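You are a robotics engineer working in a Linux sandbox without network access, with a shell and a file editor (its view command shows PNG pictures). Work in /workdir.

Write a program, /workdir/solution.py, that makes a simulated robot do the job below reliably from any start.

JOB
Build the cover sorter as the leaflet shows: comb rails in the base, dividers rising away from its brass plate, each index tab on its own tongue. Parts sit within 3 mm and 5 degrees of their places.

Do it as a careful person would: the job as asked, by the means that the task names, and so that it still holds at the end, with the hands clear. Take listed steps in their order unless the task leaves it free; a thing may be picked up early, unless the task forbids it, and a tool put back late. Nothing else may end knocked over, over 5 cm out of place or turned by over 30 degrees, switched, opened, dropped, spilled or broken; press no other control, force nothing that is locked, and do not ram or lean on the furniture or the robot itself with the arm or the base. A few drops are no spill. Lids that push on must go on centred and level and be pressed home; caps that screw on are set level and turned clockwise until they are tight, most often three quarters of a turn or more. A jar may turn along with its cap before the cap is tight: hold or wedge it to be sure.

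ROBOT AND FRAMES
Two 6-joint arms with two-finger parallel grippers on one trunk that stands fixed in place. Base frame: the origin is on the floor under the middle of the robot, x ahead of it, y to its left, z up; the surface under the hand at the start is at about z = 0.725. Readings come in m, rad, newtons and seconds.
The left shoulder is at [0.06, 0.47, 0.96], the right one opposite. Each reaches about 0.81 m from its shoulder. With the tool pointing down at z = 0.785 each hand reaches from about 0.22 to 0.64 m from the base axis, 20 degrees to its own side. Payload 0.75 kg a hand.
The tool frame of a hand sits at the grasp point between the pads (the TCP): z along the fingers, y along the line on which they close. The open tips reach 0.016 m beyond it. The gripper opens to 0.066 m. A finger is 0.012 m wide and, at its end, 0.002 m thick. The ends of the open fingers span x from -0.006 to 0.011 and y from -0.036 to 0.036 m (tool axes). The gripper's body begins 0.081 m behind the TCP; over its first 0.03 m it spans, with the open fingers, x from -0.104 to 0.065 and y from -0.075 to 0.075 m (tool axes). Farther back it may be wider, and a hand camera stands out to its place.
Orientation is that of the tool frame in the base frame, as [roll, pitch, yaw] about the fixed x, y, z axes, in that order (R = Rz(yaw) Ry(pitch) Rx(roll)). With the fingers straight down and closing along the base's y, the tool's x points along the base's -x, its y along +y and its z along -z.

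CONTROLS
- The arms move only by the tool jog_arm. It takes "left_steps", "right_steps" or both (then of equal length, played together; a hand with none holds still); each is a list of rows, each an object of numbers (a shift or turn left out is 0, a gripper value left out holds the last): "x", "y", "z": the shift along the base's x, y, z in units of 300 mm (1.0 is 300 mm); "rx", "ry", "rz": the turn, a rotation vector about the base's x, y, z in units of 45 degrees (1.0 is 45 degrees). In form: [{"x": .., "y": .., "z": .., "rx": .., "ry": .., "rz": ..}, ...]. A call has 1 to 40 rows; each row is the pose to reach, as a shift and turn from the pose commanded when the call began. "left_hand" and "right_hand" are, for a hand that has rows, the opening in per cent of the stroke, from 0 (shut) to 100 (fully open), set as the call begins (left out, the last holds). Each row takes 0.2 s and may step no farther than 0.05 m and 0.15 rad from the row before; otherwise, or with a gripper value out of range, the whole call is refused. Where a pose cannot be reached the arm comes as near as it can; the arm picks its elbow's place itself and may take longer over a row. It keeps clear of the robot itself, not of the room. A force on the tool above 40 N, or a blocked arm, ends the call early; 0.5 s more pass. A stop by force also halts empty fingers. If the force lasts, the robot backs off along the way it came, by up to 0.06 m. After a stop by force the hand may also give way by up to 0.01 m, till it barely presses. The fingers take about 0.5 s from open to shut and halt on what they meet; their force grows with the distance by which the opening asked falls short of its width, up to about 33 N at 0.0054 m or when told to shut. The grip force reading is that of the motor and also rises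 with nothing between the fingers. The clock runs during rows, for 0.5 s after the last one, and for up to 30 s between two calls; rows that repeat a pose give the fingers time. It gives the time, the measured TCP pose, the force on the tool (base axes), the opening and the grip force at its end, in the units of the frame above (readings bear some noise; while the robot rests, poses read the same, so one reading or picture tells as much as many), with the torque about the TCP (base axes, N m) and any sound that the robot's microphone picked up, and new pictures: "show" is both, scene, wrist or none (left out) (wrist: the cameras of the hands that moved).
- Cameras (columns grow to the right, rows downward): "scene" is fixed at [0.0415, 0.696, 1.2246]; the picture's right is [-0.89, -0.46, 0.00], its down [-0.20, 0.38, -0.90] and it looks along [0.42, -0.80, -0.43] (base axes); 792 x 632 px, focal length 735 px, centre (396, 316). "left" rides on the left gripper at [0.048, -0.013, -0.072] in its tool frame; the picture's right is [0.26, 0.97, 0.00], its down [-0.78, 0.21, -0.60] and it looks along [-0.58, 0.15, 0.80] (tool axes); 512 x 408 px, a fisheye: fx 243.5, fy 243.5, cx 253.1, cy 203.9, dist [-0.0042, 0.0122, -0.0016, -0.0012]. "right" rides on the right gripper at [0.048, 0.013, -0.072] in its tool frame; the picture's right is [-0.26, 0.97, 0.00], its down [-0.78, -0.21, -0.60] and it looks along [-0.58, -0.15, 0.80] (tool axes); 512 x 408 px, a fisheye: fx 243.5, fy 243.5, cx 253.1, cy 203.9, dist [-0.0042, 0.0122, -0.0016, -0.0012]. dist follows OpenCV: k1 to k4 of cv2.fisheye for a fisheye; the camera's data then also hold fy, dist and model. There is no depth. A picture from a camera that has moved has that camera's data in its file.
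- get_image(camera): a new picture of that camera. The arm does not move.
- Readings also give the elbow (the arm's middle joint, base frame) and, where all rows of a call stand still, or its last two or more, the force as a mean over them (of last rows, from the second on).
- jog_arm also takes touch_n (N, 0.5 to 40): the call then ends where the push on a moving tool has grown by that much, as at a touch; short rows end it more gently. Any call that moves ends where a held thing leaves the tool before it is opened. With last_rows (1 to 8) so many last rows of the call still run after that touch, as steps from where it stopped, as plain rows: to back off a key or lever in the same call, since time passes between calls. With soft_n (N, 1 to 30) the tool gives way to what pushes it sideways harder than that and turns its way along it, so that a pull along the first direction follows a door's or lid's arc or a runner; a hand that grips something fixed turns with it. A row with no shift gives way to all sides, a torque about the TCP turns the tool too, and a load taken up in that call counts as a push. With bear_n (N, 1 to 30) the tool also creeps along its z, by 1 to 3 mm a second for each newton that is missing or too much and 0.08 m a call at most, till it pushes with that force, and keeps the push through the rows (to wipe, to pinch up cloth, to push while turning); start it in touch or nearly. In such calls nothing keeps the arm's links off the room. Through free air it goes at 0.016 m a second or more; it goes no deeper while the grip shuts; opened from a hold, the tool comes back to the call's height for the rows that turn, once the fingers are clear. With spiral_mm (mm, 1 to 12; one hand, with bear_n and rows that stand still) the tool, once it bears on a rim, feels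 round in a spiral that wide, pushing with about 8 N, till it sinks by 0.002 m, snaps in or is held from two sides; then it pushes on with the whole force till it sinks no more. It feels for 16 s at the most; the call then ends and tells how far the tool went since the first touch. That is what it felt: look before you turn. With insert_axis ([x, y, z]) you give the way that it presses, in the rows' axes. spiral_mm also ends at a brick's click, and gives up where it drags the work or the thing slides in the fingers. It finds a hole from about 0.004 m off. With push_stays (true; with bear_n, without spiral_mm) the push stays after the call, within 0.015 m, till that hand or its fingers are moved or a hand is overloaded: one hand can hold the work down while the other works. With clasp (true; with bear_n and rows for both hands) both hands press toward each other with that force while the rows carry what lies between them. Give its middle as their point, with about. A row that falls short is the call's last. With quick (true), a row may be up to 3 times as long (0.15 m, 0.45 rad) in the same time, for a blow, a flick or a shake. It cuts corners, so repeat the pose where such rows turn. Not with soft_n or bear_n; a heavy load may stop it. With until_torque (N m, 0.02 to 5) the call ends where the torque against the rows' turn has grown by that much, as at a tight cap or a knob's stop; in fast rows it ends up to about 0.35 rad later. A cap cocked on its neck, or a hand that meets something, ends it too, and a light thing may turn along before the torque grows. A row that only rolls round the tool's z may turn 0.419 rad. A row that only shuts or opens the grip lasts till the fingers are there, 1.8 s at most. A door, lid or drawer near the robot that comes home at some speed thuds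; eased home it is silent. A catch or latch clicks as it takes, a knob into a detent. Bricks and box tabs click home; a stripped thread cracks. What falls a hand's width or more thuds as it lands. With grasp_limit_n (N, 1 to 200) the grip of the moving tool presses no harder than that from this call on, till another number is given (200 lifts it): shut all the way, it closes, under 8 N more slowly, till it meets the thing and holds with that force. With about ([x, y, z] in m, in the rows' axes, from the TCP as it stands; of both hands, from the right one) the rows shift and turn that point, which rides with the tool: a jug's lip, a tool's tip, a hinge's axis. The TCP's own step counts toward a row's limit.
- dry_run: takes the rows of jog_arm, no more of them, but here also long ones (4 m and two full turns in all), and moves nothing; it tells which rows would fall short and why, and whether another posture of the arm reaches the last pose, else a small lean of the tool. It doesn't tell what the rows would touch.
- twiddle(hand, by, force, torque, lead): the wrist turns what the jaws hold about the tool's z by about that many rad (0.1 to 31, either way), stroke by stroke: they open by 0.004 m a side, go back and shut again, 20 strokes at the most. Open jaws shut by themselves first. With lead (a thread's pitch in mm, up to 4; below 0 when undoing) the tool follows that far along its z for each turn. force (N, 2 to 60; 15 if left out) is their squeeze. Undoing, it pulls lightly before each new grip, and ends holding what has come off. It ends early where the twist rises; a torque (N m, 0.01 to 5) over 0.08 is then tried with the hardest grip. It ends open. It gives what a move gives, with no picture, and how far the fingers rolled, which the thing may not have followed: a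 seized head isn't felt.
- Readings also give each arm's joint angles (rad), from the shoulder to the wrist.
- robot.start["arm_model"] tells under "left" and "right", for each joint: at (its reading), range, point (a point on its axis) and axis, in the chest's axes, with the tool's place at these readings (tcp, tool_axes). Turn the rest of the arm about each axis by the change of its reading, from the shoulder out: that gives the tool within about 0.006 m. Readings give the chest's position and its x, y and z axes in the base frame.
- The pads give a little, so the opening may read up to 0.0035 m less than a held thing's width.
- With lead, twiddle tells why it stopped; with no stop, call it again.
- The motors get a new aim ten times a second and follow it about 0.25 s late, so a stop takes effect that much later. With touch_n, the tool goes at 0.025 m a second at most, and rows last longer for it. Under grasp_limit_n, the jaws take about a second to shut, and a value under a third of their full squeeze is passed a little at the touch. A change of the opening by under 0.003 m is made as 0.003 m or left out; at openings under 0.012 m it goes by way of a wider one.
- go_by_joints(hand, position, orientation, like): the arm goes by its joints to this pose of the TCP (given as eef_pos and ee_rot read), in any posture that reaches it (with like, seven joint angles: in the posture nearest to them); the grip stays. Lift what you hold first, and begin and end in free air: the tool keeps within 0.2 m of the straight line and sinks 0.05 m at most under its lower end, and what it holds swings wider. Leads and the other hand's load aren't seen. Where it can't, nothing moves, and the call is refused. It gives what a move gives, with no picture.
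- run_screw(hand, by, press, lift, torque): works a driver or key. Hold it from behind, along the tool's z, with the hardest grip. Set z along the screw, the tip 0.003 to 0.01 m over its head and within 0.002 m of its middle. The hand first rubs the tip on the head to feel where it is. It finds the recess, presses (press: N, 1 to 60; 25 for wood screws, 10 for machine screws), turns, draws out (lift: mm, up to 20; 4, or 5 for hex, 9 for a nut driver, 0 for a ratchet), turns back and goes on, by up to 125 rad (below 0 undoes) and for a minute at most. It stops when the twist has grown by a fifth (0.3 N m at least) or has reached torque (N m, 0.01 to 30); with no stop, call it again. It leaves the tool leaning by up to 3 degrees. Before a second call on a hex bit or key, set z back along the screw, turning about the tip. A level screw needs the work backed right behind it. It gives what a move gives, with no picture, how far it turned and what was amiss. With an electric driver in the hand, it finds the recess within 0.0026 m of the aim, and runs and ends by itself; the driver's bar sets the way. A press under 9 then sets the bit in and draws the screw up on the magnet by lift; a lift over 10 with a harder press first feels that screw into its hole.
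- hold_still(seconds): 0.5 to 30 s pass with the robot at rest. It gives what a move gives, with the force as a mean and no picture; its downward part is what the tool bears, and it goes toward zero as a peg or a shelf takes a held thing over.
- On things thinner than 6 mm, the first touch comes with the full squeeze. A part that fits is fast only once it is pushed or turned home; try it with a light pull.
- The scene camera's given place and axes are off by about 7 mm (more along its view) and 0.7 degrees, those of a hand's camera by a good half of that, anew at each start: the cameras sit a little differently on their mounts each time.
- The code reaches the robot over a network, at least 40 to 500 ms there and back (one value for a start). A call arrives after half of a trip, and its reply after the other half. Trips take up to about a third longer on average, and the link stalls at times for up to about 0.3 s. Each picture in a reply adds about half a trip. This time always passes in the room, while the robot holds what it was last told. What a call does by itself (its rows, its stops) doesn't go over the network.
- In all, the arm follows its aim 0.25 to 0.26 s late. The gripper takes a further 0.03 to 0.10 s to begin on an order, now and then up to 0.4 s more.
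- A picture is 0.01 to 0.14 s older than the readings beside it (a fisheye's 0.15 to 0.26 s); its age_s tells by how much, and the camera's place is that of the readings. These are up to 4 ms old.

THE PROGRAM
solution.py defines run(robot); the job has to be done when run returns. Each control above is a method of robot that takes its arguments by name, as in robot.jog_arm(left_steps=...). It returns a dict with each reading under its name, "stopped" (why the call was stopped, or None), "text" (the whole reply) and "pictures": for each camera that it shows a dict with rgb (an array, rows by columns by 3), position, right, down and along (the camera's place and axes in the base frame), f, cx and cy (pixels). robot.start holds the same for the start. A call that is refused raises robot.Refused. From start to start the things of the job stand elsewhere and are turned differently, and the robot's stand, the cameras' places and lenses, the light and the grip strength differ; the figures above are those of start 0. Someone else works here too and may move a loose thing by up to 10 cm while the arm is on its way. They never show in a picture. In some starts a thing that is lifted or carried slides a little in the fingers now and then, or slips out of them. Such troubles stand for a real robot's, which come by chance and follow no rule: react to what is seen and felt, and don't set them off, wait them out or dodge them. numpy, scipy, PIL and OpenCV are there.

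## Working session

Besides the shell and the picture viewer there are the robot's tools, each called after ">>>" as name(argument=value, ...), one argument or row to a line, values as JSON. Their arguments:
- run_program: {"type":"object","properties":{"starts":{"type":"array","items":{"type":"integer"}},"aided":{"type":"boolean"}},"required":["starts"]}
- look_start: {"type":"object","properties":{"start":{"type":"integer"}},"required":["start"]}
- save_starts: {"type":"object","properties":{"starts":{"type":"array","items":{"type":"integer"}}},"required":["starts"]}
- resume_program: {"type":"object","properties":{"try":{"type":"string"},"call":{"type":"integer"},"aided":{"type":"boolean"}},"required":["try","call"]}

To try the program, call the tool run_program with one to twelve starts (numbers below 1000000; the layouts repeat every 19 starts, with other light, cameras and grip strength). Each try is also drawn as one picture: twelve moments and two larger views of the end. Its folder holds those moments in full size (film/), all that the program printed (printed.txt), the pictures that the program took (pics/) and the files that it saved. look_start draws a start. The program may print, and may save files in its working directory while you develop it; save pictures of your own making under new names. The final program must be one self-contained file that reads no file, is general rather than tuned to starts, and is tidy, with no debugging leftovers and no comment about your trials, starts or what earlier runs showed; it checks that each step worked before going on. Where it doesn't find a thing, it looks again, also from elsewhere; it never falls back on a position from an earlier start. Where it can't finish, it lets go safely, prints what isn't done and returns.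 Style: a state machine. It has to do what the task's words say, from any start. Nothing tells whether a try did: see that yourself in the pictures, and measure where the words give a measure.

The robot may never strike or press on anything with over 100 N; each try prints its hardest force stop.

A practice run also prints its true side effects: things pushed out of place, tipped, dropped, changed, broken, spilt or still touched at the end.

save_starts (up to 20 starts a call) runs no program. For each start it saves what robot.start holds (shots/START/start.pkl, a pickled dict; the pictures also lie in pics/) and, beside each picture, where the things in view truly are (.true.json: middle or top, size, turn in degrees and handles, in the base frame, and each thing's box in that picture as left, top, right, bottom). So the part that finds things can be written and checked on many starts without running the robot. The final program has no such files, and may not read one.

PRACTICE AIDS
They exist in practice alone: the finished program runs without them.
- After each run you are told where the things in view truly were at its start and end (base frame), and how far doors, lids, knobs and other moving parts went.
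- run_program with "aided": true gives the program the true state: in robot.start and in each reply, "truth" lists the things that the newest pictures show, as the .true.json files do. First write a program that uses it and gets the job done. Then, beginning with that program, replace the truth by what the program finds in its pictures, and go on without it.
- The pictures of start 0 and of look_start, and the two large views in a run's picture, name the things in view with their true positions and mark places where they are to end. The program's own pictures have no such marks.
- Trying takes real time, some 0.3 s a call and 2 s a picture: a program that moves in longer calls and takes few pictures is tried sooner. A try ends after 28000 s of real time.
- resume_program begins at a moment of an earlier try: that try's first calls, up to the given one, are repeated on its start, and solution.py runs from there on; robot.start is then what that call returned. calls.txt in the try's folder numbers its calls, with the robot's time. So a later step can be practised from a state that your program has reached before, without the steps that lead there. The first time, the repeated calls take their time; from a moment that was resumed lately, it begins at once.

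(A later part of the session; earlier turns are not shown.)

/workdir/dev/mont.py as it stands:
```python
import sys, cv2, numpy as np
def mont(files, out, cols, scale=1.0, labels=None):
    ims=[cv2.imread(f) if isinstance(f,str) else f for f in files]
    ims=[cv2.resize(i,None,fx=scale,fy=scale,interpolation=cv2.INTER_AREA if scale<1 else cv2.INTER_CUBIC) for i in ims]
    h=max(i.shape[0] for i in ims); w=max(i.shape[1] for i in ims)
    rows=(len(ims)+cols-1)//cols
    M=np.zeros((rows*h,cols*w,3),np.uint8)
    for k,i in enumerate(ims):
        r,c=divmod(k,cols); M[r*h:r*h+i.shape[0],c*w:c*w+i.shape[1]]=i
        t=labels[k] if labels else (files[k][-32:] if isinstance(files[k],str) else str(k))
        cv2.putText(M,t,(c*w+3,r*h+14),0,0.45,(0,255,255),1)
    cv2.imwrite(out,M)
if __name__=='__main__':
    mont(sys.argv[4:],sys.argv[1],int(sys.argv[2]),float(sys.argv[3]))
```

```bash
cd /workdir && cat src/f_finding.py src/g_planning.py
```

```text
# --------------------------------------------------------------------------------------
# Finding things: templates are slid and turned over a grid that covers the table
# --------------------------------------------------------------------------------------
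CELL = 0.003
GRID = np.dstack(np.meshgrid(np.arange(0.12, 0.84, CELL), np.arange(-0.57, 0.63, CELL), indexing="ij"))


def grid_at(height):
    return np.dstack([GRID, np.full(GRID.shape[:2], TABLE_Z + height)])


def grid_lookup(values, points):
    cells = np.rint((points[..., :2] - GRID[0, 0]) / CELL).astype(int)
    return values[np.clip(cells[..., 0], 0, len(GRID) - 1), np.clip(cells[..., 1], 0, GRID.shape[1] - 1)]


class Template:
    """Points on the top edges of a thing that stands on the table, and points of known colour."""

    def __init__(self, placed_shapes, spacing, probes, blur):
        edges = []
        for shape, local in placed_shapes:
            on_top = (shape.normals_a[:, 2] > 0.9) & (shape.strides >= spacing)
            on_top &= shape.points[:, 2] > shape.bounds[1, 2] - 0.011
            edges.append(np.c_[transform(local, shape.points[on_top]), shape.directions[on_top] @ local[:3, :3].T])
        edges = np.concatenate(edges)
        self.edges = [(edge[:3], np.arctan2(edge[4], edge[3])) for edge in edges]
        self.probes, self.blur = probes, blur


class Overview:
    """Some pictures, laid over the grid at any height."""

    UNSEEN = 0.3

    def __init__(self, pictures, hiders=()):
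        self.pictures, self.hiders = pictures, hiders
        self.views, self.maps = {}, {}

    def _views(self, height):
        if height not in self.views:
            points = grid_at(height)
            self.views[height] = []
            for picture in self.pictures:
                pixels, seen = picture.view(points, self.hiders)
                along_x, along_y = np.gradient(pixels, axis=(0, 1))
                sharpness = np.abs(along_x[..., 0] * along_y[..., 1] - along_x[..., 1] * along_y[..., 0])
                seen &= sharpness > 0.8
                self.views[height].append((picture, seen, pixels[seen], along_x[seen], along_y[seen], sharpness[seen]))
        return self.views[height]

    def map(self, height, kind, blur=None):
        """How well each cell fits a colour, or an edge that runs in one of eight directions."""
        key = (round(height, 3), kind, blur)
        if key not in self.maps:
            total, weight = np.full(GRID.shape[:2], 0.01 * self.UNSEEN), np.full(GRID.shape[:2], 0.01)
            for picture, seen, pixels, along_x, along_y, sharpness in self._views(key[0]):
                if blur is None:
                    fit = picture.likeness(kind, pixels)
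                else:
                    tangents = np.cos(kind * np.pi / 8) * along_x + np.sin(kind * np.pi / 8) * along_y
                    fit = np.exp(-0.5 * (picture.edge_distance(pixels, tangents[:, ::-1] * (-1, 1)) / blur) ** 2)
                total[seen] += sharpness * fit
                weight[seen] += sharpness
            self.maps[key] = (total / weight).astype(np.float32)
        return self.maps[key]

    def match(self, template, yaws, count):
        """The best few places of a template, each with its score from 0 to 1."""
        rows, columns = GRID.shape[:2]
        scores = np.zeros((len(yaws), rows, columns), np.float32)
        for score, yaw in zip(scores, yaws):
            turn = rotation(EZ * yaw)
            edges = [(point, self.map(point[2], int(np.rint((angle + yaw) * 8 / np.pi)) % 8, template.blur))
                     for point, angle in template.edges]
            colours = [(point, self.map(point[2], colour)) for point, colour in template.probes]
            score += 1
            for group in (edges, colours):
                total = np.zeros_like(score)
                for point, values in group:
                    i, j = np.rint((turn @ point)[:2] / CELL).astype(int)
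                    total[max(0, -i):rows - max(0, i), max(0, -j):columns - max(0, j)] += \
                        values[max(0, i):rows - max(0, -i), max(0, j):columns - max(0, -j)]
                score *= total / len(group)
        found = []
        for _ in range(count):
            k, i, j = np.unravel_index(scores.argmax(), scores.shape)
            found.append((np.sqrt(scores[k, i, j]), upright(*GRID[i, j], TABLE_Z, yaws[k])))
            scores[np.abs(wrap(yaws - yaws[k])) < 0.3, max(0, i - 4):i + 5, max(0, j - 4):j + 5] = 0
        return found


def base_template(shape):
    inside = [((x, y, BASE_SIZE[2]), "walnut") for x in (-0.07, 0, 0.07) for y in (-0.09, 0, 0.09)]
    return Template([(shape, np.eye(4))], 0.016, inside, 3.0)


def rack_template(rack, parts, colour):
    """A rack with its parts, which have the given colour."""
    probes = [(transform(local, (x, 0, shape.boxes[0, 1, 2])), colour) for shape, local in parts
              for x in np.array((-2.5, -1.5, -0.5, 0.5, 1.5, 2.5)) * SLOT_PITCH]
    return Template([(rack, np.eye(4))] + parts, 0.016, probes, 3.0)


def tab_template(shape, colour):
    top = TAB_SIZE[2]
    probes = [((x, 0, top), colour) for x in (-0.012, -0.006, 0, 0.006, 0.012)]
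    return Template([(shape, np.eye(4))], 0.004, probes, 1.5)


class Tabletop:
    """What pictures tell of the table apart from the kit: its front edge, free room and clutter."""

    def __init__(self, pictures, solids):
        points = grid_at(0.0)
        bare, seen = np.zeros(GRID.shape[:2], bool), np.zeros(GRID.shape[:2], bool)
        for picture in pictures:
            pixels, in_view = picture.view(points, solids)
            in_view &= np.linalg.norm(points - picture.eye[:3, 3], axis=2) < 0.62
            bare |= in_view & (picture.likeness("table", pixels) > 0.35)
            seen |= in_view
        self.edge = GRID[np.argmax(bare.sum(axis=1) > 0.5 * bare.sum(axis=1).max()), 0, 0]
        under_kit = np.any([body.shape.distance(transform(inverse(body.pose()), points), 0.02) < 0.02
                            for body in solids], axis=0)
        on_table = GRID[..., 0] > self.edge + 0.01
        clutter = (seen & on_table & ~bare & ~under_kit).astype(np.uint8)
        clutter = cv2.morphologyEx(clutter, cv2.MORPH_OPEN, np.ones((4, 4), np.uint8))
        inside = CELL * cv2.distanceTransform(cv2.morphologyEx(clutter, cv2.MORPH_CLOSE, np.ones((9, 9), np.uint8)), cv2.DIST_L2, 3)
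        self.heights = TABLE_Z + cv2.dilate(np.where(inside > 0, np.minimum(0.02 + 2 * inside, 0.28), 0), np.ones((5, 5), np.uint8))
        free = on_table & (seen | under_kit) & (clutter == 0)
        self.room = CELL * cv2.distanceTransform(free.astype(np.uint8), cv2.DIST_L2, 3)


# --------------------------------------------------------------------------------------
# Planning: grips, places, and ways through free air
# --------------------------------------------------------------------------------------
PAD = np.array((0.0035, 0, 0.006))
TAKING_GAP, LEAVING_GAP = 0.014, 0.008
STAND_OFF, HOVER = 0.05, 0.022
LIP_DEPTH = 0.0055
AMPLE = 0.02
EASY, REGRIP = 3.0, 1.5
TRUNK_FRONT = 0.13
EITHER_WAY = (np.eye(4), upright(0, 0, 0, np.pi))


class Grips:
    """Tool poses in a part's frame, each with the width between the pads and a cost.

    A skewed grip is taken with the tool turned about the upright; the part swivels as the jaws shut.
    """

    def __init__(self, rows):
        self.tools, self.widths, self.costs, skews = (np.array(column) for column in zip(*rows))
        self.takes = np.array([upright(0, 0, 0, skew) for skew in skews]) @ self.tools
        self.openings = self.widths + TAKING_GAP + 0.014 * (skews != 0)
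        self.costs += (skews != 0) + (skews / 0.35) ** 2


def pads_at(point, heading, lean):
    return tool_pose(point, heading, np.radians(lean)) @ pose(-PAD)


def plate_grips(top, thickness):
    return Grips([(pads_at((x, 0, top - 0.009), heading, lean), thickness, (x / 0.05) ** 2 + ((lean - 20) / 40) ** 2, 0.0)
                  for x, heading, lean in product((np.arange(6) - 2.5) * SLOT_PITCH, (0, np.pi), range(-45, 46, 5))])


def tab_grips():
    """By its faces or by its ends."""
    point = (0, 0, TAB_SIZE[2] - 0.009)
    by_faces = [(pads_at(point, heading, lean), TAB_SIZE[1], (lean / 35) ** 2, skew)
                for heading, lean, skew in product((0, np.pi), range(-55, 56, 5), (0, -0.25, 0.25, -0.5, 0.5))
                if not skew or abs(lean) >= 30]
    by_ends = [(pads_at(point, heading, lean), TAB_SIZE[0], 0.3 + (lean / 35) ** 2, 0.0)
               for heading, lean in product((-np.pi / 2, np.pi / 2), range(-55, 56, 5))]
    return Grips(by_faces + by_ends)


def lip_grips():
    """The base is pinched by the lip between a groove and its side."""
    inner, outer, rows = GROOVE_X + GROOVE_WIDTH / 2, BASE_SIZE[0] / 2, []
    for x, y, heading, lean in product((-1, 1), np.linspace(-0.08, 0.08, 9), (-np.pi / 2, np.pi / 2), range(-40, 41, 10)):
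        tool = pads_at((x * (inner + outer) / 2, y, 0), heading, lean)
        tool[2, 3] += BASE_SIZE[2] - LIP_DEPTH - transform(tool, FINGER_PIECES[0][:4])[:, 2].min()
        rows.append((tool, outer - inner, (lean / 25) ** 2 + (y / 0.08) ** 2, 0.0))
    grips = Grips(rows)
    grips.openings = grips.widths + 0.0045
    return grips


class Place:
    """Where a part may rest. It first engages 'depth' above that, and is lined up by two supports if given."""

    def __init__(self, parent, local, depth=0.0, supports=(), either_way=True):
        self.parent, self.local, self.depth, self.supports = parent, local, depth, supports
        self.turns = EITHER_WAY if either_way else EITHER_WAY[:1]

    def targets(self, rest):
        return [(self, turn, rest) for turn in self.turns]

    def nominal(self):
        return self.local if self.parent is None else self.parent.pose() @ self.local

    def pose(self):
        if not self.supports:
            return self.nominal()
        left, right = (transform(body.pose(), point) for body, point in self.supports)
        return upright(*(left + right)[:2] / 2, self.nominal()[2, 3], np.arctan2(*(right - left)[1::-1]))


class Move:
    """One hand takes a part with a grip and brings it to a place, maybe half turned."""

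    def __init__(self, cost, hand, grip, place, turn):
        self.cost, self.hand, self.grip, self.place, self.turn = cost, hand, grip, place, turn

    def goal(self):
        return self.place.pose() @ self.turn


def shortfall(margin, ample):
    """A cost that grows as a margin shrinks, and is infinite without one."""
    return np.where(margin < 0, np.inf, np.clip(1 - margin / ample, 0, 1) ** 2)


class Planner:
    def __init__(self, world):
        self.world = world
        self.tabletop = None

    def obstacles(self, without=()):
        return [(body.shape, body.pose()) for body in self.world.solids() if body not in without]

    def clearance(self, tools, points, obstacles):
        """For each tool pose, the least room to spare round points that ride on the tool."""
        placed, room = transform_by_each(tools, points[:, :3]), points[:, 3]
        floor = TABLE_Z if self.tabletop is None else grid_lookup(self.tabletop.heights, placed)
        spare = np.minimum(placed[..., 2] - floor, placed[..., 0] - TRUNK_FRONT + room) - room
        within = AMPLE + room.max()
        low, high = placed.min(axis=(0, 1)) - within, placed.max(axis=(0, 1)) + within
        for shape, place in obstacles:
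            reach = np.linalg.norm(np.abs(shape.bounds).max(axis=0))
            if (place[:3, 3] > low - reach).all() and (place[:3, 3] < high + reach).all():
                spare = np.minimum(spare, shape.distance(transform(inverse(place), placed), within) - room)
        return np.minimum(spare.min(axis=1), AMPLE)

    def tool_costs(self, hand, tools, openings, rise, obstacles):
        """What each tool pose costs, with the open hand's way in and out and the lift."""
        stages = np.array([tools, tools @ pose(-EZ * STAND_OFF / 2), tools @ pose(-EZ * STAND_OFF), pose(EZ * rise) @ tools])
        joints = hand.joints_for(stages)
        costs = shortfall(hand.arm.leeway(joints).min(axis=0), 0.25)
        costs[np.ptp(joints, axis=0).max(axis=1) > 0.9] = np.inf
        for opening in np.unique(openings):
            chosen = np.isfinite(costs) & (openings == opening)
            if chosen.any():
                spare = self.clearance(stages[:, chosen].reshape(-1, 4, 4), hand_points(opening), obstacles)
                costs[chosen] += 2 * shortfall(spare.reshape(len(stages), -1).min(axis=0) + 0.001, 0.008)
        return costs

    def taking_costs(self, part, place, rise, obstacles):
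        grips = part.grips
        return {hand: grips.costs + self.tool_costs(hand, place @ grips.takes, grips.openings, rise, obstacles)
                for hand in self.world.hands.values()}

    def best_move(self, part, taking, targets, obstacles):
        """The cheapest move to one of the targets, each a place, a turn and what is left to pay from there."""
        best = Move(np.inf, None, None, None, None)
        for (place, turn, rest), (hand, costs) in product(targets, taking.items()):
            if rest + costs.min() < best.cost:
                total = rest + costs
                open_to = total < best.cost
                total[open_to] += self.tool_costs(hand, place.pose() @ turn @ part.grips.tools[open_to],
                                                  part.grips.widths[open_to] + LEAVING_GAP, place.depth + HOVER, obstacles)
                if total.min() < best.cost:
                    best = Move(total.min(), hand, total.argmin(), place, turn)
        return best

    def move_from(self, part, place, depth, targets, obstacles):
        return self.best_move(part, self.taking_costs(part, place, depth + HOVER, obstacles), targets, obstacles)

    def next_move(self, part, places, free_seats, spots):
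        """The move that takes a part to one of the places, or to a seat or spot where it can be gripped anew."""
        obstacles = self.obstacles([part.body])
        taking = self.taking_costs(part, part.body.pose(), part.place.depth + HOVER, obstacles)
        targets = [target for place in places for target in place.targets(0.0)]
        best = self.best_move(part, taking, targets, obstacles)
        if best.cost > EASY:
            targets += [(seat, turn, REGRIP + self.move_from(part, seat.pose() @ turn, seat.depth, targets, obstacles).cost)
                        for seat in free_seats for turn in EITHER_WAY]
            best = self.best_move(part, taking, targets, obstacles)
        for spot in spots:
            if best.cost < EASY + REGRIP:
                break
            move = self.best_move(part, taking, spot.targets(REGRIP), obstacles)
            if move.cost < best.cost:
                move.cost += self.move_from(part, spot.pose(), 0.0, targets, obstacles).cost
                best = min(best, move, key=lambda option: option.cost)
        return best

    def spots(self, obstacles, count=5):
        """Places on the bare table, in easy reach of the left hand and well apart from everything."""
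        points = grid_at(0.015)[::5, ::5].reshape(-1, 3)
        room = grid_lookup(self.tabletop.room, points) + 0.015
        for shape, place in obstacles:
            tall = max(0.0, place[2, 3] + shape.bounds[1, 2] - TABLE_Z - 0.06)
            flat = transform(inverse(place), points) * (1, 1, 0) + EZ * shape.bounds[1, 2] / 2
            room = np.minimum(room, shape.distance(flat, 0.2) - tall)
        merit = np.minimum(room, 0.07) - 0.15 * np.linalg.norm(points[:, :2] - (0.42, 0.33), axis=1)
        merit[room < 0.035] = -np.inf
        spots = []
        while np.isfinite(merit.max()) and len(spots) < 4 * count:
            point = points[merit.argmax()]
            spots += [Place(None, upright(*point[:2], TABLE_Z, yaw)) for yaw in np.arange(4) * np.pi / 4]
            merit[np.linalg.norm(points - point, axis=1) < 0.06] = -np.inf
        return spots

    def viewpoint(self, hands, point, direction, distance=0.22):
        """A hand and a pose from which its camera sees a point, as nearly as may be from a direction."""
        count, random, obstacles = 1500, self.world.random, self.obstacles()
        away = direction / np.linalg.norm(direction) + 0.45 * random.standard_normal((count, 3))
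        away[:, 2] = np.abs(away[:, 2])
        away /= np.linalg.norm(away, axis=1, keepdims=True)
        apart = distance * random.uniform(0.85, 1.5, count)
        across = np.cross(away, random.standard_normal((count, 3)))
        across /= np.linalg.norm(across, axis=1, keepdims=True)
        tools = np.tile(np.eye(4), (count, 1, 1))
        tools[:, :3, :3] = np.stack([np.cross(across, -away), across, -away], axis=2) @ axis_rotation(1, 0.17)
        wish = np.arccos(np.clip(away @ direction / np.linalg.norm(direction), -1, 1)) + 0.5 * apart / distance
        best = (np.inf, None, None)
        for hand in hands:
            tools[:, :3, 3] = point + apart[:, None] * away - tools[:, :3, :3] @ hand.camera.local[:3, 3]
            joints = hand.joints_for(tools)
            costs = wish + 0.3 * shortfall(hand.arm.leeway(joints), 0.25) + 0.03 * np.abs(joints - hand.arm.joints).max(axis=1)
            chosen = np.argsort(costs)[:60]
            costs = costs[chosen] + shortfall(self.clearance(tools[chosen], hand_points(FULL_OPENING), obstacles) - 0.015, 0.005)
            for shape, place in obstacles:
                into = inverse(place)
                costs += 2 * shape.hides(transform(into, point), transform(into, point + apart[chosen, None] * away[chosen]))
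            if costs.min() < best[0]:
                best = (costs.min(), hand, tools[chosen[costs.argmin()]].copy())
        return best[1:]

    def route(self, hand, goal, points, obstacles):
        """Joint vectors that lead to a goal, raised on the way as far as it takes, and the room along them."""
        def raised(joints, rise):
            tool = pose(EZ * rise) @ hand.arm.forward(joints)
            wrist = hand.arm.wrist(tool)
            allowed = np.sqrt(max(0.58 ** 2 - wrist[2] ** 2, 0.04))
            tool[:2, 3] -= wrist[:2] * max(0, 1 - allowed / np.linalg.norm(wrist[:2]))
            solved = hand.arm.solve(tool)
            fit = hand.arm.leeway(solved) > -0.04 and np.abs(solved - joints)[3:].max() < 1.2
            return solved if fit else np.r_[solved[:3], joints[3:]]

        start, best = hand.arm.joints, (-np.inf, None)
        ends = self.clearance(hand.poses_at(np.array([start, goal])), points, obstacles)
        for rises in sorted(product((0, 0.05, 0.1, 0.16, 0.23), repeat=2), key=sum):
            corners = [start] + [raised(joints, rise) for joints, rise in zip((start, goal), rises) if rise] + [goal]
            samples = np.concatenate([np.linspace(a, b, 2 + int(np.abs((b - a) / JOINT_STEPS).max() * 2))
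                                      for a, b in zip(corners, corners[1:])])
            tools = hand.poses_at(samples)
            to_ends = np.linalg.norm(tools[:, None, :3, 3] - tools[[0, -1], :3, 3], axis=2)
            wanted = np.minimum(AMPLE, (ends + 0.25 * to_ends).min(axis=1))
            lack = (self.clearance(tools, points, obstacles) - wanted).min()
            best = max(best, (lack - 0.01 * sum(rises), corners[1:]), key=lambda option: option[0])
            if lack > -0.002:
                break
        return best[1], best[0]
```

```bash
cd /workdir && cat src/h_kit.py; cat dev/logwrap.py; cat dev/dv.py
```

```text
# --------------------------------------------------------------------------------------
# The kit in the world: its parts, where they are, and where they belong
# --------------------------------------------------------------------------------------
IN_RACK = (0.001, 0.001, 0.0003, 0.008, 0.001, 0.004)


class Part:
    """A part enters its place with two feet, 'span' apart; 'play' is how loosely it then sits."""

    def __init__(self, body, grips, home, span, play, colour=None):
        self.body, self.grips, self.home, self.span, self.play, self.colour = body, grips, home, span, play, colour
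        self.place = None


class Kit:
    def __init__(self, world):
        self.world = world
        self.base = self._body("base", base_shape())
        self.rail_rack = self._body("rail rack", block_shape(RAIL_RACK_SIZE))
        self.divider_rack = self._body("divider rack", block_shape(DIVIDER_RACK_SIZE))
        self.board = Part(self.base, lip_grips(), None, 0.0, None)
        self.rails = [self._rail(side) for side in (-1, 1)]
        self.dividers = [self._divider(rank) for rank in range(7)]
        self.tabs = [self._tab(rank) for rank in range(1, 7)]
        self.packing = {
            self.rail_rack: [(rail, pose((0, (k - 0.5) * RAIL_RACK_PITCH, RACK_FLOOR))) for k, rail in enumerate(self.rails)],
            self.divider_rack: [(self.dividers[rank], pose((0, (k - 3) * DIVIDER_RACK_PITCH, RACK_FLOOR)))
                                for k, rank in enumerate(RACK_ORDER)],
        }

    def _body(self, name, shape):
        return self.world.add(name, shape, np.eye(4), None, np.full(6, 0.001))

    def _rail(self, side):
        home = Place(self.base, upright(side * GROOVE_X, 0, BASE_SIZE[2] - GROOVE_DEPTH, np.pi / 2), GROOVE_DEPTH)
        return Part(self._body("comb rail", rail_shape()), plate_grips(RAIL_SIZE[2], RAIL_SIZE[1]), home,
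                    RAIL_SIZE[0], (0.0004, 0.0004, 0.0002, 0.015, 0.001, 0.003))

    def _divider(self, rank):
        along = (rank - 3) * SLOT_PITCH
        slots = [(rail.body, (along, 0, RAIL_SIZE[2] - SLOT_DEPTH)) for rail in self.rails]
        home = Place(self.base, pose((0, along, BASE_SIZE[2])), 2 * SLOT_DEPTH, slots, either_way=TONGUE_X[rank] is None)
        return Part(self._body(f"divider {rank + 1}", divider_shape(rank)), plate_grips(DIVIDER_HEIGHTS[rank], DIVIDER_THICKNESS),
                    home, 2 * GROOVE_X, (0.0008, 0.0008, 0.0003, 0.015, 0.001, 0.004))

    def _tab(self, rank):
        home = Place(self.dividers[rank].body, pose((TONGUE_X[rank], 0, DIVIDER_HEIGHTS[rank])), TONGUE_HEIGHT)
        return Part(self._body(f"{TAB_COLOURS[rank]} tab", block_shape(TAB_SIZE)), tab_grips(), home,
                    0.0, (0.0004, 0.0004, 0.0003, 0.02, 0.01, 0.03), TAB_COLOURS[rank])

    def in_order(self):
        """The leaflet's order: rails, dividers from the back, the three back tabs, the three front tabs."""
        return self.rails + self.dividers[::-1] + self.tabs[3:] + self.tabs[:3]

    def rest(self, part, place, spreads, turn=EITHER_WAY[0]):
        """A part stands in a place; only a divider that waits there may be told from its half turn."""
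        part.place, part.body.present = place, True
        self.world.put(part.body, place.local @ turn if part in self.dividers[1:] else place.local, place.parent, spreads)

    def unpack(self, rack):
        for part, local in self.packing[rack]:
            self.rest(part, Place(rack, local, rack.shape.bounds[1, 2] - RACK_FLOOR), IN_RACK)

    def free_seats(self, part):
        """The empty seats of a part's fellows, in which it can be handed from one arm to the other."""
        fellows = next(group for group in (self.rails, self.dividers, self.tabs) if part in group)
        taken = [fellow.place for fellow in fellows] + [part.home]
        return [fellow.home for fellow in fellows if fellow.home not in taken]

    def built(self, base):
        """The shapes of the base with its rails and dividers, were it to stand at this pose."""
        return [(self.base.shape, base)] + [(part.body.shape, base @ part.home.local) for part in self.rails + self.dividers]


def choose_site(kit, planner):
    """The pose, within a straight slide, at which the arms can best reach all the base's seats."""
    here, outline = kit.base.pose(), kit.base.shape.points[kit.base.shape.strides >= 0.008]
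    outline = outline[(outline[:, 2] > BASE_SIZE[2] - 0.001) & (np.abs(outline[:, :2]).max(axis=1) > 0.104)]
    sites = np.array([upright(here[0, 3] - ahead, here[1, 3] + aside, TABLE_Z, yaw_of(here) + turn)
                      for ahead in np.arange(0, 0.25, 0.015) for aside in np.arange(-6, 7) * 0.012
                      for turn in np.arange(-2, 3) * 0.1])
    front = transform_by_each(sites, outline)[..., 0].min(axis=1)
    sites = sites[front > min(planner.tabletop.edge, transform(here, outline)[:, 0].min() - 0.001)]
    obstacles = planner.obstacles([kit.base] + [tab.body for tab in kit.tabs])
    points = np.c_[outline, np.zeros(len(outline))]
    room_here = planner.clearance(here[None], points, obstacles)[0]
    for share in (0.25, 0.5, 0.75, 1.0):
        room = planner.clearance(here + share * (sites - here), points, obstacles)
        sites, room = sites[room > min(0.008, room_here - 0.001)], room[room > min(0.008, room_here - 0.001)]

    def reach(hand, part, places):
        joints = hand.arm.solve(places[:, None] @ part.grips.tools)
        return shortfall(hand.arm.leeway(joints) - 0.04, 0.25)

    def easiest(hand, part, local, extra=0.0):
        return (part.grips.costs + extra + reach(hand, part, sites @ local)).min(axis=1)

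    left, right = planner.world.hands["left"], planner.world.hands["right"]
    costs = shortfall(room, AMPLE)
    for part in kit.dividers[1:]:
        costs += 0.5 * np.minimum(8, easiest(right, part, part.home.local, reach(right, part, part.body.pose()[None])))
    tab_homes = [kit.dividers[rank].home.local @ kit.tabs[rank - 1].home.local for rank in (1, 6)]
    for part, homes in ((kit.rails[0], [rail.home.local for rail in kit.rails]), (kit.tabs[0], tab_homes)):
        by_left, by_right = ([easiest(hand, part, home) for home in homes] for hand in (left, right))
        handed_over = REGRIP + np.min(by_left, axis=0) + np.sum(by_right, axis=0)
        costs += np.minimum(50, np.min(by_left, axis=0) + np.minimum(np.max(by_left, axis=0), handed_over))
    slide = np.linalg.norm(sites[:, :2, 3] - here[:2, 3], axis=1) + 0.2 * np.linalg.norm(sites[:, :2, 0] - here[:2, 0], axis=1)
    return sites[np.argmin(costs + 3 * slide + 0.6 * (slide > 0.001))]


def tab_in_the_way(kit, planner, tab, site):
    """Whether a tab stands where the base will slide, or would be hard to take beside the built sorter."""
    here, place = kit.base.pose(), tab.body.pose()
    corners = transform(place, tab.body.shape.points)
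    if any(kit.base.shape.distance(transform(inverse(step), corners), 0.02).min() < 0.015
           for step in between(here, site, 0.01, 0.05)):
        return True
    now = planner.obstacles([tab.body])
    later = planner.obstacles([tab.body, kit.base]) + kit.built(site)
    before, after = (min(costs.min() for costs in planner.taking_costs(tab, place, HOVER, obstacles).values())
                     for obstacles in (now, later))
    return after > before + 0.5


def move_aside(kit, planner, tab, site):
    """The move that takes a tab to a spot clear of the base's way and of the built sorter."""
    now = planner.obstacles([tab.body])
    way = [(kit.base.shape, step) for step in between(kit.base.pose(), site, 0.03, 0.1)]
    on_base = [Place(kit.base, upright(0, 0, BASE_SIZE[2], yaw)) for yaw in np.arange(4) * np.pi / 4]
    return planner.next_move(tab, planner.spots(now + way + kit.built(site), 2), on_base, [])


import pickle as _pickle, time as _time, traceback as _tb
class _Logged:
    def __init__(s, robot):
        s._r = robot; s.start = robot.start; s.Refused = robot.Refused; s.log = [('start', {}, robot.start)]; s.notes = {}
    def __getattr__(s, name):
        f = getattr(s._r, name)
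        def call(**k):
            try: r = f(**k)
            except s.Refused as e:
                s.log.append((name, k, {'refused': str(e)})); raise
            s.log.append((name, k, r)); return r
        return call
_real_run = run
def run(robot):
    w = _Logged(robot); t0 = _time.time()
    try: _real_run(w)
    except Exception: print(_tb.format_exc()[-900:])
    finally:
        _pickle.dump(w.log, open('log.pkl', 'wb')); print('wall %.0f cpu %.0f' % (_time.time() - t0, _time.process_time()))
# dev helpers: load src, build a world from truth, overlays
import glob, pickle, json, sys, time
for _f in sorted(glob.glob('/workdir/src/*.py')): exec(compile(open(_f).read(),_f,'exec'))
sys.path.insert(0,'/workdir/dev')
from mont import mont
np.set_printoptions(precision=4,suppress=True,linewidth=190)
def load(run):
    L=pickle.load(open(glob.glob(f'/workdir/runs/{run}*')[0]+'/log.pkl','rb')); return L
def overlay(w,pic,cam,bodies=None,z=2,mask=True):
    im=cv2.resize(pic.rgb[...,::-1].copy(),None,fx=z,fy=z,interpolation=cv2.INTER_CUBIC)
    if mask:
        cs,_=cv2.findContours(cv2.resize(pic.usable,None,fx=z,fy=z,interpolation=cv2.INTER_NEAREST),cv2.RETR_LIST,cv2.CHAIN_APPROX_SIMPLE); cv2.drawContours(im,cs,-1,(0,0,255),1)
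    s=Sighting(pic,cam,bodies if bodies is not None else [b for b in w.solids() if len(b.shape.points)],w.solids(),spacing=5)
    for u in s.pixels: cv2.circle(im,tuple((((u+.5)*z-.5)*8).round().astype(int)),7,(255,255,0),-1,cv2.LINE_AA,3)
    return im
def rectify(pic,Tc,M,xr,yr,res):
    xs=np.arange(xr[0],xr[1],res); ys=np.arange(yr[1],yr[0],-res)
    P=xs[None,:,None]*EX+ys[:,None,None]*EY
    U=pic.project(transform(inverse(Tc)@M,P)).astype(np.float32)
    return cv2.remap(np.ascontiguousarray(pic.rgb[...,::-1]),U[...,0],U[...,1],cv2.INTER_CUBIC)
def rep(r): return ' '.join(f'{b.name}:{a:.2f}/{n}' for b,(a,n) in r.items() if n>=12)
def true_things(seed):
    T={}
    for c in ['scene','left','right']:
        for t in json.load(open(f'/workdir/shots/{seed%19}/pics/000_{c}.true.json'))['things']: T[(t['name'],tuple(t['centre']))]=t
    return list(T.values())
def tpose(t): return upright(t['centre'][0],t['centre'][1],t['foot_top_z'][0],np.radians(t['yaw']))
def truth_world(start,seed,racks=True):
    arms={h:Arm(h,start) for h in('left','right')}; w=World(arms); T=true_things(seed); B={}
    for h,H in w.hands.items():
        H.camera=w.add(h+'cam',None,inverse(arms[h].forward(arms[h].joints))@Picture(start['pictures'][h]).given_pose,H,MOUNT_SPREAD)
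        f=w.add('fingers',finger_shape(H.arm.opening),np.eye(4),H,[2e-4]*3+[1e-3]*3); f.present=False; w.fr=w.observe(Picture(start['pictures'][h]),H.camera,[f])
    B['base']=w.add('base',base_shape(),tpose([t for t in T if 'base' in t['name']][0]),None,on_table(.0005,.006))
    R=[tpose(t) for t in T if 'rail' in t['name']]; c=(R[0][:3,3]+R[1][:3,3])/2
    B['rrack']=w.add('rrack',block_shape(RAIL_RACK_SIZE),upright(c[0],c[1],TABLE_Z,yaw_of(R[0])),None,on_table(.0005,.006))
    for k,s in enumerate((-1,1)): B[f'rail{k}']=w.add(f'rail{k}',rail_shape(),pose((0,s*RAIL_RACK_PITCH/2,RACK_FLOOR)),B['rrack'],(.001,.001,.0002,.005,.001,.003))
    D=[tpose(t) for t in T if 'divider' in t['name']]; c=np.mean([d[:3,3] for d in D],0)
    B['drack']=w.add('drack',block_shape(DIVIDER_RACK_SIZE),upright(c[0],c[1],TABLE_Z,yaw_of(D[0])),None,on_table(.0005,.006))
    for k,r in enumerate(RACK_ORDER): B[f'd{r}']=w.add(f'd{r}',divider_shape(r),pose((0,(k-3)*DIVIDER_RACK_PITCH,RACK_FLOOR)),B['drack'],(.001,.001,.0002,.005,.001,.003))
    for t in T:
        if 'tab' in t['name']: n=t['name'].split()[0]; B[n]=w.add(n,block_shape(TAB_SIZE),tpose(t),None,on_table(.0005,.006))
    for b in B.values(): b.present=True
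    return arms,w,B
```

```bash
cd /workdir && cat dev/p1.py dev/p2.py dev/t9.py; cat dev/e6.py; ls dev runs
```

```text
exec(open('/workdir/dev/dv.py').read())
def kit_world(seed):
    start=pickle.load(open(f'/workdir/shots/{seed}/start.pkl','rb')); T=true_things(seed)
    w=World({h:Arm(h,start) for h in('left','right')}); kit=Kit(w); S=on_table(.001,.01)
    w.put(kit.base,tpose([t for t in T if 'base' in t['name']][0]),None,S); kit.base.present=True
    for rack,key in((kit.rail_rack,'rail'),(kit.divider_rack,'divider')):
        R=[tpose(t) for t in T if key in t['name']]; c=np.mean([d[:3,3] for d in R],0)
        w.put(rack,upright(c[0],c[1],TABLE_Z,yaw_of(R[0])),None,S); rack.present=True; kit.unpack(rack)
    for tab in kit.tabs:
        t=[t for t in T if t['name'].startswith(tab.colour)]
        if t: kit.rest(tab,Place(None,tpose(t[0])),S)
        else: kit.rest(tab,Place(None,upright(.4,.4,TABLE_Z)),S); print('missing',seed,tab.colour)
    return w,kit,Planner(w)
if __name__=='__main__':
  w,kit,pl=kit_world(4)
  for yaw in [int(a) for a in sys.argv[1:]]:
    for cx,cy in product((.33,.40),(-.06,-.02,.03)):
        w.put(kit.base,upright(cx,cy,TABLE_Z,np.radians(yaw)),None,on_table(.001,.01)); t0=time.time()
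        for p in kit.in_order(): p.body.present=False
        kit.rail_rack.present=kit.divider_rack.present=False; s=''
        for p in kit.in_order():
            ob=pl.obstacles([p.body]); c=[]
            for h in w.hands.values():
                m=pl.best_move(p,{h:p.grips.costs},[p.home],ob); c.append(m.cost)
            s+=('%.1f'%c[1] if p in kit.dividers else '%.1f/%.1f'%tuple(c))+' '
            if p in(kit.rails[1],kit.dividers[0]): s+='| '
            kit.rest(p,p.home,p.play)
        print(yaw,cx,cy,s.replace('inf','--'),'%.0fs'%(time.time()-t0))
__name__='x'
exec(open('/workdir/dev/p1.py').read())
EDGE={1:.19,3:.29,5:.29,9:.24,10:.19,11:.24,16:.24,17:.24,18:.29}
class TT: pass
ims=[]
for seed in [int(a) for a in sys.argv[2:]]:
    w,kit,pl=kit_world(seed); t=TT(); t0=time.time()
    xs=[transform(b.pose(),b.shape.points)[:,0].min() for b in w.solids()]
    t.edge=EDGE.get(seed,max(e for e in(.19,.24,.29) if e<min(xs)-.005)); t.heights=np.full(GRID.shape[:2],TABLE_Z); t.room=np.where((GRID[...,1]<.42)&(GRID[...,0]<.6),GRID[...,0]-t.edge,0); pl.tabletop=t
    here=kit.base.pose(); site=choose_site(kit,pl); t1=time.time()-t0
    s='%d edge %.2f %s %.0f -> %s %.0f (%.0fs) '%(seed,t.edge,here[:2,3],np.degrees(yaw_of(here)),site[:2,3],np.degrees(yaw_of(site)),t1)
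    for tab in kit.tabs:
      for _ in range(2):
        if tab_in_the_way(kit,pl,tab,site):
            m=move_aside(kit,pl,tab,site); s+='%s %.1f '%(tab.colour,m.cost)
            if m.hand: kit.rest(tab,m.place,tab.play)
    ob=pl.obstacles([kit.base]); m=pl.move_from(kit.board,here,-HOVER,Place(None,site,-HOVER,either_way=False).targets(0),ob)
    s+='draw %.1f %s\n   '%(m.cost,m.hand and m.hand.name)
    w.put(kit.base,site,None,on_table(.001,.01))
    if transform(site,(GROOVE_X,0,0))[1]>transform(site,(-GROOVE_X,0,0))[1]: order=kit.in_order()
    else: order=kit.in_order(); order[:2]=order[1::-1]
    for p in order:
        for hop in range(3):
            m=pl.next_move(p,[p.home],kit.free_seats(p),pl.spots(pl.obstacles([p.body])) if p.colour else [])
            if m.hand is None: s+='FAIL'; kit.rest(p,p.home,p.play); break
            s+='%s%.1f'%(m.hand.name[0].upper(),m.cost); kit.rest(p,m.place,p.play,m.turn)
            if m.place is p.home: break
            s+='t>' if m.place.parent is None else 's>'
        s+=' '
    print(s,'%.0fs'%(time.time()-t0))
exec(open('/workdir/dev/dv.py').read())
K=pickle.load(open('dev/k008.pkl','rb'))
for seed in [int(a) for a in sys.argv[1:]]:
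    L=pickle.load(open(f'runs/008_start{seed}/log.pkl','rb')); k=K[seed]
    arms,w,B=truth_world(L[0][2],seed)
    T={'base':(base_template(B['base'].shape),np.arange(0,np.pi,.05),np.pi),
       'rrack':(rack_template(B['rrack'].shape,[(B[n].shape,B[n].local) for n in('rail0','rail1')],'cherry'),np.arange(0,np.pi,.05),np.pi),
       'drack':(rack_template(B['drack'].shape,[(B[f'd{r}'].shape,B[f'd{r}'].local) for r in range(7)],'plywood'),np.arange(0,2*np.pi,.05),2*np.pi)}
    for j in (2,3,4,10,11):
        i,c,Tc,op=k['keep'][j]; pic=Picture(L[i][2]['pictures'][c]); arms[c].opening=op; w.mask_fingers(pic,w.hands[c]); O=Overview([pic]); t0=time.time(); s=f'{seed} {j} '
        for n in (('base','rrack') if c=='left' else ('base','drack')):
            t,y,per=T[n]; s+=n+' '
            for sc,M in O.match(t,y,3):
                d=np.linalg.norm(M[:2,3]-k['B'][n][:2,3]); a=abs(wrap(yaw_of(M)-yaw_of(k['B'][n]),per))
                s+='%.2f%s '%(sc,'*' if d<.04 and a<.2 else '')
        print(s,'%.1fs'%(time.time()-t0))


def run(robot):
    arms={h:Arm(h,robot.start) for h in('left','right')}
    def listen(r):
        for a in arms.values(): a.read(r)
    D={h:Drive(robot,a,listen) for h,a in arms.items()}
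    def go(h,p,hd,lean,op=None,show=None,line=0):
        a=arms[h]; T=tool_pose(p,np.radians(hd),np.radians(lean)); q=a.solve(T); q0=a.joints
        n=int(max(abs(q-q0)/[.07,.08,.12,.14,.14,.14]))+2; u=np.arange(1,n+1)/n
        path=q0+(q-q0)*u[:,None] if not line else a.solve(np.array(between(a.forward(q0),T,line,.05)))
        r=D[h].follow(path,hold=2,opening=op,show=show)
        print(h,np.round(p,3),np.round(a.forward(a.joints)[:3,3],4),a.force,r['stopped'])
        if not D[h].in_step: D[h].get_in_step()
    for d in D.values(): d.get_in_step()
    go('left',(.30,.36,1.0),180,0,.066)
    go('right',(.50,-.11,.95),220,-14,0)
    go('right',(.545,-.07,.85),220,-14,line=.02)
    go('right',(.545,-.07,.744),220,-14,line=.01,show='both')
    for x in(.52,.50,.47,.425): go('right',(x,-.065,.744),220,-14,line=.004)
    go('right',(.44,-.065,.744),220,-14,line=.004)
    go('right',(.44,-.065,.95),220,-14,line=.02,show='both')
dev:
ML0.npy
a.png
a1.py
a10.py
a11.py
a12.py
a13.py
a14.py
a2.py
a3.py
a4.py
a5.py
a6.py
a7.py
a8.py
a9.py
b.png
dv.py
e1.py
e2.py
e3.py
e3b.py
e4.py
e5.py
e6.py
fing.pkl
k003.pkl
k008.pkl
k008b.pkl
kin.py
lay.py
logwrap.py
m1.png
m2.png
mont.py
p1.py
p2.py
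p3.py
plot.py
t1.py
t2.py
t3.py
t4.py
t5.py
t6.py
t7.py
t8.py
t9.py
v0.py
v1.py
xlib.py

runs:
002_start1
003_start0
004_start0
005_start0
006_start0
007_start0
007_start5
008_start1
008_start10
008_start11
008_start13
008_start14
008_start16
008_start17
008_start18
008_start3
008_start5
008_start7
008_start9
009_start0
010_start0
```

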